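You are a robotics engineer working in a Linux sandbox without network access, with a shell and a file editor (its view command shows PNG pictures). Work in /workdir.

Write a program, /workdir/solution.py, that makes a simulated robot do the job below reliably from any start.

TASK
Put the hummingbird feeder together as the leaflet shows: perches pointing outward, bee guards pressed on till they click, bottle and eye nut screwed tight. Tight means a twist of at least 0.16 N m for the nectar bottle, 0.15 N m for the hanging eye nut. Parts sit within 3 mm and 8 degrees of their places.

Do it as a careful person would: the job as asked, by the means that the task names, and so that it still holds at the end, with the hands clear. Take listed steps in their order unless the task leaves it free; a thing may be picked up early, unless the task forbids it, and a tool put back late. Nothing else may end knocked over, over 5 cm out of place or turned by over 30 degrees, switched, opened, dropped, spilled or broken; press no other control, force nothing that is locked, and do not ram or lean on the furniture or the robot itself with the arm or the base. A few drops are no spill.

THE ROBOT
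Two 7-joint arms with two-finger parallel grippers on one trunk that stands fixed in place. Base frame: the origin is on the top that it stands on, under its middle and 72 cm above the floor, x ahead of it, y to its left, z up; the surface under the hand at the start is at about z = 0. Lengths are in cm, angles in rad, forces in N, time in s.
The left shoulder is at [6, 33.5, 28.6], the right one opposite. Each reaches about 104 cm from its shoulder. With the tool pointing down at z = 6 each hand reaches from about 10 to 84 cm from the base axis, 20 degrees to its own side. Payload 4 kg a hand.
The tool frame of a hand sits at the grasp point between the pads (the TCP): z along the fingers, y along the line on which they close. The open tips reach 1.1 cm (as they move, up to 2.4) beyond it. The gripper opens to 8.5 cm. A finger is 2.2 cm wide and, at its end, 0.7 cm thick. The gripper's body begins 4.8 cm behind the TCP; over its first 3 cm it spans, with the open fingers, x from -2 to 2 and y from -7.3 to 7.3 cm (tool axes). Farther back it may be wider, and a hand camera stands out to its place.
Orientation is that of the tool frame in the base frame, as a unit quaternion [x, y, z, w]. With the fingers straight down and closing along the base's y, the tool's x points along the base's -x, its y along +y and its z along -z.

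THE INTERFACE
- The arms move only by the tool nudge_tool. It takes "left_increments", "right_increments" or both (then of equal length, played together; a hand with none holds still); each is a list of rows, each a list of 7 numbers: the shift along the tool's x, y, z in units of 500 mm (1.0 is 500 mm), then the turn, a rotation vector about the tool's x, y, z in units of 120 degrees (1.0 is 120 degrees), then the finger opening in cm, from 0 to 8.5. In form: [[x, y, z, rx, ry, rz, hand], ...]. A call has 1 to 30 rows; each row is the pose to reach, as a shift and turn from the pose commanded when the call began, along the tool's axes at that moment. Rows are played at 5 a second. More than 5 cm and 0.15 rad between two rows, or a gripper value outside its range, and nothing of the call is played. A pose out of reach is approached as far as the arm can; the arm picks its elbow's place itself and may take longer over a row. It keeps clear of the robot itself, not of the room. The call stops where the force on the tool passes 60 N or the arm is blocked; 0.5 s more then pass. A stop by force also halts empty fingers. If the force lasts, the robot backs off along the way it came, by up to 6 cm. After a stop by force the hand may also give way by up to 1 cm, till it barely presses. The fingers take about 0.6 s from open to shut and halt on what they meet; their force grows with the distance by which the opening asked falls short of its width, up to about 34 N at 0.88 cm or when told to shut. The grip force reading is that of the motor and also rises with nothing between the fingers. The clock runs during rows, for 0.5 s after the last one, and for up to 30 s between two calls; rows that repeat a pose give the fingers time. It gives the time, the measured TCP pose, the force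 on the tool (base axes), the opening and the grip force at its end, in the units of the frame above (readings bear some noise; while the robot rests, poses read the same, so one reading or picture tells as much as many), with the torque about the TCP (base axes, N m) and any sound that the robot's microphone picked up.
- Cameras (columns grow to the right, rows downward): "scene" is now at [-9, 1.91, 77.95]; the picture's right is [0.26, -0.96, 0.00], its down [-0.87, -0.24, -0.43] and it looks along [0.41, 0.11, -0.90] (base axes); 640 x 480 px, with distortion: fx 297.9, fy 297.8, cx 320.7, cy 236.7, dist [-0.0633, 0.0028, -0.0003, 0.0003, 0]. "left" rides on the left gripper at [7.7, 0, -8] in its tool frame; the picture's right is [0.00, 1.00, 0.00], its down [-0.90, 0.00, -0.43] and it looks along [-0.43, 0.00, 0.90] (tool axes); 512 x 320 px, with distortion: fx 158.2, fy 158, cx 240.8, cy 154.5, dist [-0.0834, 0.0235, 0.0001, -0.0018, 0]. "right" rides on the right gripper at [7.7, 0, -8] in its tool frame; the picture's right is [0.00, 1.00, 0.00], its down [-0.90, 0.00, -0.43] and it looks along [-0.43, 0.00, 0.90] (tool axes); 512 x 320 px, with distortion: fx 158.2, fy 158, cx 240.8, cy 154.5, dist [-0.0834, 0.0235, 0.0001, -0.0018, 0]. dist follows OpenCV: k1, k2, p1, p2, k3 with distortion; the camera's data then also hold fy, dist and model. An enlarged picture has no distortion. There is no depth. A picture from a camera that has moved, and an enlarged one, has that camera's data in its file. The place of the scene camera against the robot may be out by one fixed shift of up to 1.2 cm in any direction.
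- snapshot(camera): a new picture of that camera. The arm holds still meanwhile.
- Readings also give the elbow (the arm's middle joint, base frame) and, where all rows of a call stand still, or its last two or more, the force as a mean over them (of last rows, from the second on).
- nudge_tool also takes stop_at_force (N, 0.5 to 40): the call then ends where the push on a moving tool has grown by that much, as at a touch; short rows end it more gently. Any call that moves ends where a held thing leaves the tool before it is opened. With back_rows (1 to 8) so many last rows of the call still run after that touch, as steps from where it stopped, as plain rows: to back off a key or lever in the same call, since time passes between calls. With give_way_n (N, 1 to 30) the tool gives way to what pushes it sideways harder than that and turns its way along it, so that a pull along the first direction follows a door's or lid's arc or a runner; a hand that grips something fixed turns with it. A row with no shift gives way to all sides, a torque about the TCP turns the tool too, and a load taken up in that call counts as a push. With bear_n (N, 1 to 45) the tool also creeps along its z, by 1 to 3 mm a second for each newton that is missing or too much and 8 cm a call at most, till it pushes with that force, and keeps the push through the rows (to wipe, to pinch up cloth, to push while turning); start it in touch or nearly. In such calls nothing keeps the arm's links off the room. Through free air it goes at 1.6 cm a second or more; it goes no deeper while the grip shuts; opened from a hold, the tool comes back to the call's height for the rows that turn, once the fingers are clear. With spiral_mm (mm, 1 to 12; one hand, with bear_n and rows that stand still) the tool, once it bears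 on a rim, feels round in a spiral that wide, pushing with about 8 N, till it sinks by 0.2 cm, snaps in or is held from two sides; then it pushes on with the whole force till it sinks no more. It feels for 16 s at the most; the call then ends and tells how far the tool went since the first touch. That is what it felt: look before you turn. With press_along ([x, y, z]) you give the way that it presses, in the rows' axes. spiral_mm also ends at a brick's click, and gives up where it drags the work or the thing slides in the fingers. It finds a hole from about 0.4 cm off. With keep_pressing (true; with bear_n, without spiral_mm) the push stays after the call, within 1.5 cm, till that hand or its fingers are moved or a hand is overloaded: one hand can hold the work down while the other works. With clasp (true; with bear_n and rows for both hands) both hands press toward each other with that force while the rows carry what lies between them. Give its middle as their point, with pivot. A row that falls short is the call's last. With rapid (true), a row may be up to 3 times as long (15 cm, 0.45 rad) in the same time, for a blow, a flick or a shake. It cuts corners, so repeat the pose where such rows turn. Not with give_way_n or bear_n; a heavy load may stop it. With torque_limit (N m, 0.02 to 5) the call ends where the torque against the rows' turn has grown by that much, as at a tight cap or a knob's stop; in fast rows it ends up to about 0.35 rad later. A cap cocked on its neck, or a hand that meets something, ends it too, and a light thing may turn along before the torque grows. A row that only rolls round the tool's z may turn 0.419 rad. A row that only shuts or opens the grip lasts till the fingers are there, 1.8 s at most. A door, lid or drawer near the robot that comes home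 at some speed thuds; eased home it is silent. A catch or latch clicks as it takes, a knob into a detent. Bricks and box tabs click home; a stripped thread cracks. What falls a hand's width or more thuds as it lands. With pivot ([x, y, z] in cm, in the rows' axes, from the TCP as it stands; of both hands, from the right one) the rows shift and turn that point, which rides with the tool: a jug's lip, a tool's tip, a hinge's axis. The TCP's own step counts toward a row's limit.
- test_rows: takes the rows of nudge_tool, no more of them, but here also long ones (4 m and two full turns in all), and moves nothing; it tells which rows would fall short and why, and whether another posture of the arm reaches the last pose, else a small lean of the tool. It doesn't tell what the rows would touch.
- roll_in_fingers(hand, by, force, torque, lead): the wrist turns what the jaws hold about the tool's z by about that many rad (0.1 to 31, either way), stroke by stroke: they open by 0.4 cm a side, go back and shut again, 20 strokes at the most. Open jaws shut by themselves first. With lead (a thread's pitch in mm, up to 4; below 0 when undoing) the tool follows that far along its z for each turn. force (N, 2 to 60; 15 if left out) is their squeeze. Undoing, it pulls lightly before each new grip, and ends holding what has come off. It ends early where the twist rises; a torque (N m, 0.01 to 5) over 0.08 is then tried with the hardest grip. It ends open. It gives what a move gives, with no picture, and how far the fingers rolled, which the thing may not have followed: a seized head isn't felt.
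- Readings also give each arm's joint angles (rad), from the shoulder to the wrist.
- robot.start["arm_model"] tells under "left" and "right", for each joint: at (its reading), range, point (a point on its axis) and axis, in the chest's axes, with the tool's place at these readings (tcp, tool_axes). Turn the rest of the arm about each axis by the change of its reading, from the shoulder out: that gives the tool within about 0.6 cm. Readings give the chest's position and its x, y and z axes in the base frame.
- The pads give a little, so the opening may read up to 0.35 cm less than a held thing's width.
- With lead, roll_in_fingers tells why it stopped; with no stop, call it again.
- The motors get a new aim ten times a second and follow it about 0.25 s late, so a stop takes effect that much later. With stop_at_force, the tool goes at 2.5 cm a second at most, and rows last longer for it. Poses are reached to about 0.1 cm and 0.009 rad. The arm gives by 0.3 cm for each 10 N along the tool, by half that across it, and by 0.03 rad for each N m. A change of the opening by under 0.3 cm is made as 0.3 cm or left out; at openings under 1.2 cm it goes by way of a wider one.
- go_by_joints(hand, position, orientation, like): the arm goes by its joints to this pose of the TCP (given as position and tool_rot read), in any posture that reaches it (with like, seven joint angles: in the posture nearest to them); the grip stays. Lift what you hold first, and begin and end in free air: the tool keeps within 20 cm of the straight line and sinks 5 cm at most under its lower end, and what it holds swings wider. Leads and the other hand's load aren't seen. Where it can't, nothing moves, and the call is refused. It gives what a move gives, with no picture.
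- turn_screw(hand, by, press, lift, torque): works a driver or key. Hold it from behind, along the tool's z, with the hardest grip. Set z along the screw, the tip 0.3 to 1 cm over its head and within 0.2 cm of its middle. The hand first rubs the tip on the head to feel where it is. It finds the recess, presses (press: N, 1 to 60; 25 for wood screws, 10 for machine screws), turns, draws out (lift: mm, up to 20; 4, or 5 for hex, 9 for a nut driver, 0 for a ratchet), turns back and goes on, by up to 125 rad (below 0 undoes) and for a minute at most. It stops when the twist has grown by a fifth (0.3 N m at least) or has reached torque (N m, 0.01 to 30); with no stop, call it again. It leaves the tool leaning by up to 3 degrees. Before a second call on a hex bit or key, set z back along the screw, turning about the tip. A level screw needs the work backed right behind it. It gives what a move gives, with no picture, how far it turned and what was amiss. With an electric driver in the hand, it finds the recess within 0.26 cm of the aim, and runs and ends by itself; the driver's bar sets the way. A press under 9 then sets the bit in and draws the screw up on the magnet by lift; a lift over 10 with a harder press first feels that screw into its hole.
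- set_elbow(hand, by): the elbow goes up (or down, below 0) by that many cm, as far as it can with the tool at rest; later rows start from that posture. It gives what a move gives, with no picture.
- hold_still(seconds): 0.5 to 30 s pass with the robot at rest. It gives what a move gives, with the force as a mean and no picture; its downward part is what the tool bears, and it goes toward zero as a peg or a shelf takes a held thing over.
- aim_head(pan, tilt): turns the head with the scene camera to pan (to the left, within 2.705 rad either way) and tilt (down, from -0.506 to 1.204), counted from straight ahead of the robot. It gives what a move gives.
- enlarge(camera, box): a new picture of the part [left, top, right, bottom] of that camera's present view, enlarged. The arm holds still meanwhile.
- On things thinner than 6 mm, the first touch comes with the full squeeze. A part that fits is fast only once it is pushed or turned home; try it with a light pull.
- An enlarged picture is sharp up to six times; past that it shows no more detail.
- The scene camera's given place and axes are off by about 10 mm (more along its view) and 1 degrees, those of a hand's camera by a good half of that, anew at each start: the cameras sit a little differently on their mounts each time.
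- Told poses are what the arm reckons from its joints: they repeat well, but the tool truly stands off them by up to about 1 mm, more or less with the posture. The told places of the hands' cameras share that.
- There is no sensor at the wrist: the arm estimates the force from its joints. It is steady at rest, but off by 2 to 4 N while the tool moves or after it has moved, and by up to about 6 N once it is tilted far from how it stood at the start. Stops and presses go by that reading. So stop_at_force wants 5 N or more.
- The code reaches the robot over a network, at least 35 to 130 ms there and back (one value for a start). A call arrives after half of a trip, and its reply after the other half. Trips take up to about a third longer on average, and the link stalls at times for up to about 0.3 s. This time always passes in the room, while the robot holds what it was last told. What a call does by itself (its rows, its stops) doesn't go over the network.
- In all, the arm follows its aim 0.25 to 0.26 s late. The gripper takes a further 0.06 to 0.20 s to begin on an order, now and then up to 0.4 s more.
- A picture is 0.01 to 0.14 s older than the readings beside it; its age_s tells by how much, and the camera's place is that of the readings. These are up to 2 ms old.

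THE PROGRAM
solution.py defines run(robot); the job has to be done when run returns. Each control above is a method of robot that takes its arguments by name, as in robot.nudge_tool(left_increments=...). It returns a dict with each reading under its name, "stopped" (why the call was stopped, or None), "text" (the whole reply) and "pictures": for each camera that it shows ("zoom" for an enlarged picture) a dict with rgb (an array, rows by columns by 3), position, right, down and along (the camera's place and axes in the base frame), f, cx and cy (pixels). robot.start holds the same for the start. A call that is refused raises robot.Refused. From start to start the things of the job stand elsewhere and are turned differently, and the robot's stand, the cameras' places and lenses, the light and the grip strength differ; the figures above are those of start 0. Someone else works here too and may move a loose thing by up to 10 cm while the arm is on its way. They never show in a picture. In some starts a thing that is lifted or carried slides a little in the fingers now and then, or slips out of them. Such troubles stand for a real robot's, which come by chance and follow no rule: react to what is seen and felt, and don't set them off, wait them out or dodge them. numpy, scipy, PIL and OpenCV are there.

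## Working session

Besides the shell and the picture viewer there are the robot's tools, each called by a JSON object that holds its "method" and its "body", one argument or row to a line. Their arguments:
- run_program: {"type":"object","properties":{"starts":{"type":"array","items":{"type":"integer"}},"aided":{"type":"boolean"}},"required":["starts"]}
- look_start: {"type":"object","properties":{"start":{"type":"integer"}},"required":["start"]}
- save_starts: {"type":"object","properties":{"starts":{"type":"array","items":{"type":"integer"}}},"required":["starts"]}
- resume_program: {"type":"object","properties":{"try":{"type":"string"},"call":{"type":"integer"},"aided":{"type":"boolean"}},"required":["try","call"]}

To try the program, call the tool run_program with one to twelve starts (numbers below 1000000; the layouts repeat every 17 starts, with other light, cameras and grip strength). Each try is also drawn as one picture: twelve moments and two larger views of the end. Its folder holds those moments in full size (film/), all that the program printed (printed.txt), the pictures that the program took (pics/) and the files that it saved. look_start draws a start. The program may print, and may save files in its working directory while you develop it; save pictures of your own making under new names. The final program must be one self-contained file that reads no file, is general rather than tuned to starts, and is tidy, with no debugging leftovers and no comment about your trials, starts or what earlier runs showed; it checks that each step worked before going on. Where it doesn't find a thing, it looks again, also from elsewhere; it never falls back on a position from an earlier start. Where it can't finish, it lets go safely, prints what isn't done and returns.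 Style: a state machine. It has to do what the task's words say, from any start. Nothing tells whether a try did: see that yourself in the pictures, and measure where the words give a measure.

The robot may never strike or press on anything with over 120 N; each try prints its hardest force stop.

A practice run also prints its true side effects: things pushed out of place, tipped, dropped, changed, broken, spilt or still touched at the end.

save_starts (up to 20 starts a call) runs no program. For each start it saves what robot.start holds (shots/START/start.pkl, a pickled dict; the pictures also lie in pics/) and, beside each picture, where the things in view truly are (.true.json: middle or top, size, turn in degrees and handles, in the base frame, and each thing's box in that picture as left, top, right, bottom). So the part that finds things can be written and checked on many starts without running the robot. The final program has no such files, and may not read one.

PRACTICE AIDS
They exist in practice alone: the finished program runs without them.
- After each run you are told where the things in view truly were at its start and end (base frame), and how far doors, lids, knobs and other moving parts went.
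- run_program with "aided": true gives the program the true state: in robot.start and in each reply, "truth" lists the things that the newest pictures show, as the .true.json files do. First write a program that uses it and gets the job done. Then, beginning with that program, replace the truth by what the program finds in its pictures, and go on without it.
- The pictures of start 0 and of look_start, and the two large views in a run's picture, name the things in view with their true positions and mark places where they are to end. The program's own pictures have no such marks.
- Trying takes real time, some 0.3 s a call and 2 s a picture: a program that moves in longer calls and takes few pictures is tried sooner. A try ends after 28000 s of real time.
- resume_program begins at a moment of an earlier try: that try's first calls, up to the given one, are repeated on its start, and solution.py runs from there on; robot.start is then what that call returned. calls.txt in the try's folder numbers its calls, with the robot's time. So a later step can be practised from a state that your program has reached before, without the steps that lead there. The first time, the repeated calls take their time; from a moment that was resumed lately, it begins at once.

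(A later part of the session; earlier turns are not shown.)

```bash
cd /workdir; ls; wc -l src/*.py; cat src/a_frames.py src/b_solids.py
```

```text
dev.py
explib.py
mont.py
pics
runs
shots
solution.py
src
start0
tmp
  120 src/a_frames.py
  100 src/b_solids.py
  160 src/c_parts.py
  169 src/d_kin.py
  364 src/e_vision.py
  282 src/f_finding.py
 1195 total
"""Assembles the hummingbird feeder in the leaflet's order.

Lengths are in cm, angles in rad; poses are 4 x 4 matrices in the base frame.
"""
import copy
import itertools

import cv2
import numpy as np
from scipy import ndimage
from scipy.optimize import least_squares
from scipy.spatial import cKDTree
from scipy.spatial.transform import Rotation

PI = np.pi
DEG = PI / 180
X, Y, Z = np.eye(3)
HANDS = ("left", "right")


class Trouble(Exception):
    """A step did not work out; the state machine decides what comes next."""


# ---------------------------------------------------------------- frames

def frame(rot=None, pos=None):
    pose = np.eye(4)
    if rot is not None:
        pose[:3, :3] = rot
    if pos is not None:
        pose[:3, 3] = pos
    return pose


def shift(x, y=None, z=None):
    return frame(pos=x if y is None else (x, y, z))


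def turn(vector):
    return frame(Rotation.from_rotvec(vector).as_matrix())


def turn_about(vector, point):
    return shift(point) @ turn(vector) @ shift(-np.asarray(point))


def inverse(pose):
    return frame(pose[:3, :3].T, -pose[:3, :3].T @ pose[:3, 3])


def carry(pose, points):
    """Points given in the frame (or frames) `pose`, in the base frame."""
    return np.asarray(points, float) @ np.swapaxes(pose[..., :3, :3], -1, -2) + (
        pose[..., None, :3, 3] if pose.ndim > 2 else pose[:3, 3])


def norm(vector):
    return np.sqrt(np.einsum("...i,...i", vector, vector))


def unit(vector):
    vector = np.asarray(vector, float)
    return vector / np.maximum(norm(vector), 1e-12)[..., None]


def cross(a, b):
    a, b = np.asarray(a), np.asarray(b)
    return a[..., [1, 2, 0]] * b[..., [2, 0, 1]] - a[..., [2, 0, 1]] * b[..., [1, 2, 0]]


def rotvec(rot):
    return Rotation.from_matrix(rot).as_rotvec()


def gap(a, b):
    """Distance and angle between two poses."""
    return norm(a[:3, 3] - b[:3, 3]), norm(rotvec(a[:3, :3].T @ b[:3, :3]))


def angle(a, b):
    return np.arccos(np.clip(np.sum(unit(a) * unit(b), axis=-1), -1, 1))


def wrap(value, period=2 * PI):
    return (value + period / 2) % period - period / 2


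def swing(a, b):
    """The least rotation that takes direction a to direction b."""
    axis = cross(a, b)
    if norm(axis) < 1e-9:
        axis = cross(a, X if abs(unit(a)[0]) < 0.9 else Y)
    return turn(unit(axis) * angle(a, b))


def blend(a, b, share):
    """The pose that lies a share of the way from a to b."""
    rot = Rotation.from_rotvec(share * rotvec(a[:3, :3].T @ b[:3, :3])).as_matrix()
    return frame(a[:3, :3] @ rot, a[:3, 3] + share * (b[:3, 3] - a[:3, 3]))


def between(a, b, step, turn_step=0.12):
    """Evenly spaced poses after a, up to b."""
    length, twist = gap(a, b)
    count = int(max(1, np.ceil(length / step - 1e-6), np.ceil(twist / turn_step - 1e-6)))
    return [blend(a, b, (k + 1) / count) for k in range(count)]


def heading(pose):
    return np.arctan2(pose[1, 0], pose[0, 0])


def pointing(azimuth, lean=0.0):
    """Tool orientation with the fingers leaning from straight down toward the azimuth.

    For a positive lean the camera is underneath, for a negative one on top.
    """
    return turn(Z * azimuth) @ turn(Y * (PI - lean))


# ---------------------------------------------------------------- solids

def skin(rings):
    """The closed mesh over rings of points, each counter-clockwise seen from the next."""
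    rings = np.asarray(rings, float)
    count, around = rings.shape[:2]
    here = np.arange(count * around).reshape(count, around)
    beside = np.roll(here, -1, axis=1)
    quads = np.stack([here[:-1], beside[:-1], beside[1:], here[1:]], -1).reshape(-1, 4)
    return rings.reshape(-1, 3), np.vstack([quads[:, :3], quads[:, [0, 2, 3]]])


def lathe(profile, sides=24, scale=1.0):
    """A profile of (radius, height) turned about z, listed up the outside and down the inside."""
    phi = np.arange(sides) * 2 * PI / sides
    return skin([np.column_stack([r * scale * np.cos(phi), r * scale * np.sin(phi), np.full(sides, z)])
                 for r, z in profile])


def prism(outline, bottom, top, bevel=0.0):
    """A convex counter-clockwise outline drawn up along z."""
    outline = np.asarray(outline, float)
    middle = outline.mean(axis=0)
    inset = outline - bevel * np.sign(outline - middle)
    levels = [(0 * outline + middle, bottom), (inset, bottom), (outline, bottom + bevel),
              (outline, top - bevel), (inset, top), (0 * outline + middle, top)]
    return skin([np.column_stack([ring, np.full(len(ring), z)]) for ring, z in levels])


def block(xs, ys, zs, bevel=0.0):
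    (x0, x1), (y0, y1), b = xs, ys, bevel
    return prism([(x0 + b, y0), (x1 - b, y0), (x1, y0 + b), (x1, y1 - b),
                  (x1 - b, y1), (x0 + b, y1), (x0, y1 - b), (x0, y0 + b)], *zs, bevel)


def placed(pose, mesh):
    return carry(pose, mesh[0]), mesh[1]


def rod(start, end, radius, sides=12):
    """A capsule."""
    along = np.subtract(end, start)
    arc = np.linspace(0, PI / 2, 4)
    profile = [(radius * np.sin(a), -radius * np.cos(a)) for a in arc]
    profile += [(radius * np.cos(a), norm(along) + radius * np.sin(a)) for a in arc]
    return placed(shift(start) @ swing(Z, along), lathe(profile, sides))


def hoop(radius, wire, sides=16):
    arc = np.arange(13) * PI / 6
    return lathe(zip(radius + wire * np.cos(arc), wire * np.sin(arc)), sides)


def repeated(count, *meshes):
    return [placed(turn(Z * 2 * PI * k / count), mesh) for k in range(count) for mesh in meshes]


class Solid:
    """A shape made of closed meshes, with the edges that a camera can see of it."""

    def __init__(self, *meshes, spacing=0.3):
        points, faces, count = [], [], 0
        for corners, triangles in meshes:
            _, first, merged = np.unique(corners.round(5) + 0.0, axis=0, return_index=True, return_inverse=True)
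            points.append(corners[first])
            faces.append(merged.ravel()[triangles] + count)
            count += len(first)
        self.points, faces = np.vstack(points), np.vstack(faces)
        a, b, c = self.points[faces].transpose(1, 0, 2)
        normals = cross(b - a, c - a)
        real = norm(normals) > 1e-8
        self.faces, self.normals = faces[real], unit(normals[real])
        ends = np.sort(self.faces[:, [0, 1, 1, 2, 2, 0]].reshape(-1, 2), axis=1)
        order = np.lexsort(ends.T)
        twin = np.flatnonzero((ends[order[1:]] == ends[order[:-1]]).all(axis=1))
        sides = np.column_stack([order[twin], order[twin + 1]]) // 3
        bend = angle(self.normals[sides[:, 0]], self.normals[sides[:, 1]])
        bent = bend > 1e-3
        self.edges, self.sides, self.sharp = ends[order[twin]][bent], sides[bent], bend[bent] > 40 * DEG
        self.middle = (self.points.min(axis=0) + self.points.max(axis=0)) / 2
        self.radius = norm(self.points - self.middle).max()
        self.cloud = self.surface(spacing)

    def surface(self, spacing):
        """Points spread evenly over the faces."""
        corners = self.points[self.faces]
        steps = np.ceil(2 * norm(corners - np.roll(corners, 1, axis=1)).max(axis=1) / spacing).astype(int)
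        cloud = []
        for count in np.unique(steps):
            i, j = np.triu_indices(count + 1)
            cloud.append((np.column_stack([i, j - i, count - j]) / count @ corners[steps == count]).reshape(-1, 3))
        cloud = np.vstack(cloud)
        cells = np.floor(cloud / spacing + 0.5).astype(np.int64) @ [1 << 40, 1 << 20, 1]
        return cloud[np.unique(cells, return_index=True)[1]]

    def facing(self, eye):
        """Which faces are turned toward a point given in the solid's frame."""
        return np.sum((eye - self.points[self.faces[:, 0]]) * self.normals, axis=1) > 0
```

```bash
cd /workdir; cat src/c_parts.py src/d_kin.py
```

```text
# ---------------------------------------------------------------- the things on the table

class Grip:
    """A way to pinch a part: the closing axis, the places that the pads should cover, and the width."""

    def __init__(self, axis, places, width, exact=True):
        self.axis, self.places, self.width, self.exact = unit(axis), np.array(places, float), width, exact


def round_grips(width, heights, count=12, spread=0.0, off_centre=0.0):
    """Grips across the z axis, from evenly spaced sides."""
    return [Grip(turn(Z * a)[:3, 0], carry(turn(Z * a), [(off_centre * (-1) ** k, y, z) for z in heights
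                                                       for y in {-spread, 0.0, spread}]), width)
            for k, a in enumerate(np.arange(count) * 2 * PI / count)]


class Kind:
    """A sort of thing. Its z axis points up when it is assembled.

    period: the turn about z that leaves it looking the same, 0 if any does.
    rests: the (tilt, spin) angles in degrees at which it lies on a table, the handiest first.
    leans: other tilts at which it may be found.
    """

    def __init__(self, name, meshes, colour=None, count=1, period=2 * PI, rests=((0, 0),), leans=(),
                 grips=(), inner=1.0, spacing=0.25):
        self.name, self.colour, self.count, self.period = name, colour, count, period
        self.grips, self.inner = list(grips), inner
        self.solid = Solid(*meshes, spacing=spacing)
        self.tree = cKDTree(self.solid.cloud)
        self.spacing, self.paints = spacing, [(colour, self.solid)]
        self.twins = [turn(Z * a) for a in np.arange(0, 2 * PI - 0.01, period or PI / 6)]
        self.rests = [turn(Y * tilt * DEG) @ turn(Z * spin * DEG) for tilt, spin in rests]
        spins = np.arange(0, period, PI / 6) if period > PI / 2 else [0.0]
        tipped = [turn(Y * tilt * DEG) @ turn(Z * spin) for tilt in leans for spin in spins]
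        self.attitudes, self.resting = [], []
        for k, lie in enumerate(self.rests + tipped):
            span = max(period, 0.1) if abs(lie[2, 2]) > 0.999 else 2 * PI
            yaws = np.arange(0, span - 0.01, np.clip(0.8 / self.solid.radius, 4 * DEG, 15 * DEG))
            self.attitudes += [self.lowered(turn(Z * yaw) @ lie) for yaw in yaws]
            self.resting += [k < len(rests)] * len(yaws)
        self.attitudes, self.resting = np.array(self.attitudes), np.array(self.resting)

    def lowered(self, pose, level=0.0):
        """The pose, moved up or down until the lowest point is at a level."""
        return shift(0, 0, level - carry(pose, self.solid.points)[:, 2].min()) @ pose

    def at_rest(self, pose):
        """The nearest pose in which it would lie on the table, and how far it has to tip for that."""
        up = pose[2, :3]
        ups = [(rest @ twin)[2, :3] for rest in self.rests for twin in self.twins]
        if self.period < PI / 2:
            ups = [np.r_[unit(up[:2] + 1e-9) * norm(other[:2]), other[2]] for other in ups]
        nearest = min(ups, key=lambda other: angle(up, other))
        tip = rotvec(swing(pose[:3, :3] @ nearest, Z)[:3, :3])
        return self.lowered(turn_about(tip, carry(pose, self.solid.middle)) @ pose), norm(tip)


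def pipe(inner, outer, bottom, top, sides=24):
    return lathe([(inner, bottom), (outer, bottom), (outer, top), (inner, top), (inner, bottom)], sides)


def disc(radius, bottom, top, sides=24):
    return lathe([(0, bottom), (radius, bottom), (radius, top), (0, top)], sides)


def basin_meshes():
    dish = lathe([(0, 0), (7.02, 0), (7.02, 2.0), (6.62, 2.0), (6.62, 0.3), (1.6, 0.3), (1.6, 3.4),
                  (1.32, 3.4), (1.32, 1.0), (0, 1.0)], 48)
    tube = lathe([(0, 0.25), (0.37, 0.25), (0.37, 3.9), (0.3, 4.08), (0.17, 4.08), (0.17, 4.05), (0, 4.05)], 16)
    socket = lathe([(0, 0), (0.72, 0), (0.72, 1.8), (0.44, 1.8), (0.325, 1.65), (0.325, 0.4), (0, 0.4)],
                   4, np.sqrt(2))
    return [dish] + repeated(5, placed(shift(TUBE_CIRCLE, 0, 0), tube),
                             placed(shift(SOCKET_CIRCLE, 0, 0) @ turn(Z * PI / 4), socket))


def cover_meshes():
    plate = lathe([(1.9, 0), (7.2, 0), (7.2, 0.35), (2.3, 0.35), (2.3, 1.4), (1.9, 1.4), (1.9, 0)], 48)
    return [plate] + repeated(5, placed(shift(TUBE_CIRCLE, 0, 0), disc(0.485, 0.34, 0.355, 16)))


def flower_meshes():
    phi = np.arange(40) * PI / 20
    aside = wrap(phi, 2 * PI / 5) / (PI / 5)
    edge = 1.905 - 0.2 * aside ** 2 - 0.05 * aside ** 4
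    rings = [(0.7, 0.2), (edge, 0.37), (edge, 0.89), (0.7, 0.75), (0.7, 0.2)]
    petals = skin([np.column_stack([r * np.cos(phi), r * np.sin(phi), z + 0 * phi]) for r, z in rings])
    return [petals, lathe([(0.45, 0), (0.91, 0), (0.91, 0.9), (0.575, 0.9), (0.45, 0.77), (0.45, 0)])]


def guard_meshes():
    arc, around = np.linspace(0, PI, 9)[:, None], np.arange(10) * PI / 5
    out = 0.08 * np.cos(around)
    rib = skin(np.stack([(0.74 + out) * np.cos(arc), 0.08 * np.sin(around) + 0 * arc,
                         0.7 + (0.85 + out) * np.sin(arc)], -1))
    return [pipe(0.79, 0.85, 0, 0.76)] + [placed(turn(Z * k * PI / 4), rib) for k in range(4)]


def perch_meshes():
    return [block((-0.6, 0.6), (-0.62, 0.62), (0, 1.2), 0.1), block((-0.29, 0.29), (-0.29, 0.29), (-1.3, 0.1), 0.05),
            rod((0, 0, 0.66), (3.42, 0, 0.66), 0.25), rod((3.42, -1.49, 0.66), (3.42, 1.49, 0.66), 0.31)]


def perch_grips():
    face = [(x, 0, z) for x in (-0.35, 0.35) for z in (0.35, 0.85)]
    shaft = [(x, 0, 0.66) for x in (1.2, 1.85, 2.5)]
    ends = [(1.56, y, 0.66) for y in (-0.4, 0, 0.4)]
    return ([Grip(side * Y, face, 1.24) for side in (1, -1)]
            + [Grip((0, np.cos(a), np.sin(a)), shaft, 0.5, exact=False) for a in np.arange(16) * PI / 8]
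            + [Grip(side * X, ends, 4.33, exact=False) for side in (1, -1)])


def bottle_meshes():
    return [lathe([(0, 0), (1.2, 0), (1.2, 1.4), (2.17, 1.4), (2.17, 1.9), (1.4, 1.9), (2.5, 3.4), (2.8, 4.2),
                   (2.8, 12.3), (2.7, 12.65), (2.45, 12.9), (2.45, 13.35), (0, 13.35)], 32)]


def rack_meshes():
    posts = [block((-0.88, 0.88), (0.82, 2.58), (0.5, 2.6)), block((-0.8, 0.8), (-0.75, -0.25), (0.5, 2.95))]
    return [block((-15.45, 15.45), (-2.93, 2.93), (0, 1.1))] + [
        placed(shift(6.6 * k, 0, 0), post) for k in range(-2, 3) for post in posts]


TUBE_CIRCLE, SOCKET_CIRCLE, FIFTH = 4.7, 8.15, 2 * PI / 5
STUD = disc(0.38, 13.3, 16.35, 16)
TUMBLED = np.arange(20, 180, 20)

BASIN = Kind("basin", basin_meshes(), "white", period=FIFTH)
COVER = Kind("cover", cover_meshes(), "red", period=FIFTH, leans=(10, 20), grips=round_grips(4.6, (0.8, 1.2), 20))
COVER.paints.append(("white", Solid(disc(1.9, 0, 1.4))))
FLOWER = Kind("flower", flower_meshes(), "white", 5, FIFTH, ((0, 0), (180, 0)), TUMBLED,
              round_grips(3.6, (0.65,), 10, 0.7, 0.09), spacing=0.15)
GUARD = Kind("bee guard", guard_meshes(), "gold", 5, PI / 4, ((0, 0), (90, 0), (117, 0)), (20, 40, 60, 140, 160, 180),
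             round_grips(1.7, (0.3, 0.5, 0.7)), inner=0.5, spacing=0.1)
PERCH = Kind("perch", perch_meshes(), "green", 5, rests=((24, 0), (177, 0), (88, 108), (88, -108)), leans=TUMBLED,
             grips=perch_grips(), inner=0.3, spacing=0.15)
BOTTLE = Kind("bottle", bottle_meshes() + [STUD], "red", period=0, rests=((90, 0), (0, 0)), leans=(70, 80, 100, 110),
              grips=round_grips(5.6, (10.2, 10.8, 11.4)) + round_grips(5.6, (7.4, 8.0, 8.6)), spacing=0.35)
BOTTLE.paints += [("gold", Solid(STUD)), ("white", BOTTLE.solid)]
MOAT = Kind("ant moat", [lathe([(0.45, 0), (2.25, 0), (2.66, 2.15), (2.38, 2.15), (2.0, 0.3), (0.9, 0.3), (0.9, 2.0),
                                (0.57, 2.0), (0.45, 1.85), (0.45, 0)], 32)],
            "green", period=0, rests=((0, 0), (180, 0)), leans=TUMBLED, grips=round_grips(5.3, (1.5, 1.8, 2.1)))
MOAT.paints.append(("white", MOAT.solid))
NUT = Kind("eye nut", [lathe([(0, 0.9), (0.5, 0.9), (0.5, 0), (1.19, 0), (1.19, 1.12), (0, 1.12)]),
                       placed(shift(0, 0, 2.6) @ turn(Y * PI / 2), hoop(1.2, 0.235))],
           "gold", period=PI, rests=((0, 0), (109, 0)), leans=TUMBLED, spacing=0.15,
           grips=round_grips(2.37, (0.4, 0.7, 1.0), 4)
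           + [Grip(side * Y, [(0, 0, z) for z in (2.3, 2.6, 2.9)], 2.87, exact=False) for side in (1, -1)])
RACK = Kind("rack", rack_meshes(), "wood", inner=0.5, spacing=0.35)
STAND = Kind("stand", [block((-3.55, 3.55), (-3.55, 3.55), (0, 1.1)), pipe(1.3, 2.4, 0.5, 2.75)], "wood",
             period=PI / 2, inner=0.5, spacing=0.3)
SHEET = turn(Y * PI / 6)
LEAFLET = Kind("leaflet", [placed(SHEET, block((0, 0.3), (-21.2, 21.2), (0, 30.3))),
                           block((0, 18.8), (-21.2, 21.2), (0, 0.2))], inner=0.0, spacing=1.0)
LEAFLET.paints = [(colour, LEAFLET.solid) for colour in ("red", "green", "gold", "wood", "white")]
TABLE_SIZE = np.array([123.5, 86.0])
TABLE = Kind("table", [block(*np.outer(TABLE_SIZE, [-0.5, 0.5]), (-0.05, 0))], period=PI, inner=0.0, spacing=10)
PARTS = (COVER, FLOWER, GUARD, PERCH, BOTTLE, MOAT, NUT)
BY_SIZE = (COVER, BOTTLE, RACK, STAND, MOAT, FLOWER, PERCH, NUT, GUARD)

# ---------------------------------------------------------------- kinematics

class Chain:
    """Forward and inverse kinematics of one arm, for many postures at once."""

    def __init__(self, model, chest):
        self.point = carry(chest, model["point"])
        self.axis = unit(np.array(model["axis"]) @ chest[:3, :3].T)
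        axes = Rotation.from_matrix(np.array(model["tool_axes"]).T).as_matrix()
        self.tool = chest @ frame(axes, model["tcp"])
        self.tool, self.point, self.axis = self.forward(-np.array(model["at"]))
        self.low, self.high = np.array(model["range"]).T
        self.shoulder = self.point[1]
        self.upper, self.fore = np.diff(self.point[[1, 3, 5], 2])
        self.hand = self.tool[2, 3] - self.point[5, 2]
        self.sense = np.sign(self.axis.sum(axis=1))

    def forward(self, q):
        """Tool pose, joint points and joint axes."""
        q = np.asarray(q, float)
        rot = np.broadcast_to(np.eye(3), q.shape[:-1] + (3, 3))
        pos = np.zeros(q.shape[:-1] + (3,))
        points, axes = [], []
        for k in range(7):
            skew = cross(np.eye(3), self.axis[k])
            value = q[..., k, None, None]
            points.append(rot @ self.point[k] + pos)
            axes.append(rot @ self.axis[k])
            rot = rot @ (np.eye(3) + np.sin(value) * skew + (1 - np.cos(value)) * (skew @ skew))
            pos = points[-1] - rot @ self.point[k]
        tool = np.zeros(q.shape[:-1] + (4, 4))
        tool[..., :3, :3] = rot @ self.tool[:3, :3]
        tool[..., :3, 3] = rot @ self.tool[:3, 3] + pos
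        tool[..., 3, 3] = 1
        return tool, np.stack(points, -2), np.stack(axes, -2)

    def settle(self, q, target, rounds=3):
        """Least-motion steps toward the target, as the arm takes them; also the miss."""
        for last in [False] * rounds + [True]:
            tool, points, axes = self.forward(q)
            twist = 0.5 * sum(cross(tool[..., :3, k], target[..., :3, k]) for k in range(3))
            error = np.concatenate([(target[..., :3, 3] - tool[..., :3, 3]) / 100, twist], -1)
            if last:
                return q, 100 * norm(error[..., :3]) + 20 * norm(twist)
            jac = np.concatenate([cross(axes, tool[..., None, :3, 3] - points) / 100, axes], -1)
            square = np.swapaxes(jac, -1, -2) @ jac + 1e-5 * np.eye(6)
            q = q + np.clip((jac @ np.linalg.solve(square, error[..., None]))[..., 0], -0.4, 0.4)

    def slack(self, q):
        """How far the nearest joint is from its end."""
        return np.minimum(q - self.low, self.high - q).min(axis=-1)

    def postures(self, targets, swivels=(0.0, 0.45, -0.45, 0.9, -0.9)):
        """Elbow-up postures that reach the targets: the target's index and the joint angles."""
        targets = np.asarray(targets)
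        wrist = (targets[:, :3, 3] - self.hand * targets[:, :3, 2] - self.shoulder)[:, None]
        cosine = (norm(wrist) ** 2 - self.upper ** 2 - self.fore ** 2) / (2 * self.upper * self.fore)
        q = np.zeros((len(targets), len(swivels), 7))
        q[..., 2] = swivels
        q[..., 3] = np.arccos(np.clip(cosine, -1, 0.995))
        out = self.fore * np.sin(q[..., 3])
        ahead, aside = out * np.cos(q[..., 2]), out * np.sin(q[..., 2])
        up = self.upper + self.fore * np.cos(q[..., 3])
        rise = np.clip(wrist[..., 2] / np.hypot(ahead, up), -1, 1)
        q[..., 1] = np.arccos(rise) - np.arctan2(ahead, up)
        reach = ahead * np.cos(q[..., 1]) + up * np.sin(q[..., 1])
        q[..., 0] = wrap(np.arctan2(wrist[..., 1], wrist[..., 0]) - np.arctan2(aside, reach))
        index = np.repeat(np.arange(len(targets)), len(swivels))
        near = cosine[index, 0] < 1.02
        q, index = q.reshape(-1, 7)[near], index[near]
        if not len(q):
            return index, q
        bare = self.forward(q * self.sense)[0][:, :3, :3] @ self.tool[:3, :3].T
        rest = np.swapaxes(bare, 1, 2) @ targets[index, :3, :3] @ self.tool[:3, :3].T
        q[:, 4] = np.arctan2(rest[:, 1, 2], rest[:, 0, 2])
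        q[:, 5] = np.arccos(np.clip(rest[:, 2, 2], -1, 1))
        q[:, 6] = np.arctan2(rest[:, 2, 1], -rest[:, 2, 0])
        flipped = wrap(q * [1, 1, 1, 1, 1, -1, 1] + [0, 0, 0, 0, PI, 0, PI])
        q, index = np.vstack([q, flipped]) * self.sense, np.tile(index, 2)
        natural = (self.slack(q) > -0.05) & (np.abs(q[:, 4]) < 2.3)
        q, index = q[natural], index[natural]
        q, miss = self.settle(q, targets[index], 4)
        good = (miss < 0.05) & (self.slack(q) > 0.04)
        return index[good], q[good]

    def follow(self, q, poses):
        """The postures that the arm passes along a list of poses, and whether it manages."""
        path, good = [], True
        for pose in poses:
            after, miss = self.settle(q, pose)
            good = good & (miss < 0.1) & (self.slack(after) > 0.03)
            good = good & (np.abs(after - q).max(axis=-1) < 0.45)
            q = after
            path.append(q)
        return np.array(path), good



# ---------------------------------------------------------------- the robot's body, as balls (x, y, z, radius)

OPEN = 8.5


def tip_reach(opening):
    """How far the finger tips stand beyond the tool point."""
    return np.sqrt(5.715 ** 2 - (opening / 2 - 0.55) ** 2) - 3.27


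def beads(start, end, radius, count):
    return [(*point, radius) for point in np.linspace(start, end, count)]


def finger_balls(opening):
    """Both fingers' last 4 cm, in the tool frame."""
    y, z = opening / 2, tip_reach(opening)
    one = [ball for back in (0.36, 0.9, 1.45) for ball in beads((-0.77, y + 0.36, z - back), (0.77, y + 0.36, z - back), 0.41, 4)]
    one += [(x, y + 0.65, z - back, 0.72) for x in (-0.55, 0.55) for back in (2.2, 3.0)]
    return np.vstack([one, np.multiply(one, (1, -1, 1, 1))])


def hand_balls(opening):
    """The hand with its fingers and cameras, in the tool frame."""
    y, z, shut = opening / 2, tip_reach(opening), 1 - opening / OPEN
    knuckle, elbow = np.array([0, y + 2.4, z - 5.2]), np.array([0, 6.2 - 0.7 * shut, -8.7 + 2.3 * shut])
    one = [(x, y + 1.0, z - 4.2, 1.1) for x in (-0.95, 0.95)] + beads(knuckle, elbow, 1.45, 3)
    one += [(x, y / 2 + 1.1, z / 2 - 6.1, 1.4) for x in (-0.95, 0.95)] + [(0, 1.6, -8.9, 3.3)]
    one += [(-4.0, 1.0, -10.8, 2.2), (-4.0, 1.0, -13.8, 2.2), (5.9, 3.2, -15.8, 2.5)]
    middle = [(0, 0, -11.6, 4.6), (0, 0, -15.5, 4.6), (5.9, 0, -15.8, 2.5), (5.3, 0, -10.8, 1.6), (8.4, 0, -9.6, 2.5)]
    return np.vstack([finger_balls(opening), one, np.multiply(one, (1, -1, 1, 1)), middle])


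def hand_screens(opening):
    """Solids that stand for the hand where its own camera sees it, in the tool frame."""
    y, z = opening / 2, tip_reach(opening)
    sideways = frame(np.column_stack([Y, Z, X]))
    links = [([(y + 0.75, z - 0.9), (y + 0.3, z - 0.9), (y + 0.3, z - 4.6), (y + 1.45, z - 4.6), (y + 1.4, z - 2.0)], 1.15),
             ([(y + 1.4, z - 3.5), (y, z - 3.8), (0.6 * y, -8), (7.4, -8), (y + 3.2, z - 4.7)], 1.2),
             ([(y + 1.4, z - 3.9), (y, z - 3.9), (0.6, -7.8), (2.1, -7.8)], 2.0)]
    meshes = [block((-1.13, 1.13), (y - 0.03, y + 0.75), (z - 3.8, z + 0.03))]
    meshes += [placed(sideways, prism(outline, -half, half)) for outline, half in links]
    meshes += [placed(turn(Z * PI), mesh) for mesh in meshes] + [block((-3.2, 3.2), (-2.5, 2.5), (-8, -6.2))]
    return [Solid(mesh, spacing=20) for mesh in meshes]


def moved_balls(poses, balls):
    centres = carry(poses, balls[:, :3])
    return np.concatenate([centres, np.broadcast_to(balls[:, 3:], (*centres.shape[:-1], 1))], -1)


def link_balls(points):
    """The upper arm, the forearm and the wrist, from the joint points."""
    shoulder, elbow, wrist, flange = (points[..., k, None, :] for k in (1, 3, 5, 6))
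    links = [(shoulder, elbow, np.linspace(0.35, 1, 6), 6.6), (elbow, wrist, np.linspace(0.2, 1, 6), 5.4),
             (wrist, flange, np.array([0.5, 1.0]), 4.6)]
    return np.concatenate([np.concatenate([start + (end - start) * shares[:, None],
                                           np.full((*points.shape[:-2], len(shares), 1), radius)], -1)
                           for start, end, shares, radius in links], -2)


def column_balls(chain):
    """An arm's fixed foot and its shoulder."""
    x, y, z = chain.shoulder
    return np.array(beads((x, y, 0), (x, y, 18), 4.85, 10) + beads((x - 3.5, y, 1), (x - 3.5, y, 7), 3.0, 3)
                    + [(x, y, z - 5, 5.8), (x, y, z + 1, 6.4)])


MAST = np.array([(0, 0, 0.5, 5.3), (0, 0, 3.5, 5.3), (0, 0, 7, 4.8), (-8, 0, 10, 4.0), (-12, 0, 78, 9.0)]
                + beads((-5, 0, 10.5), (4.8, 0, 10.5), 3.4, 5) + beads((0, 0, 12), (-16.5, 0, 76), 2.6, 24))
```

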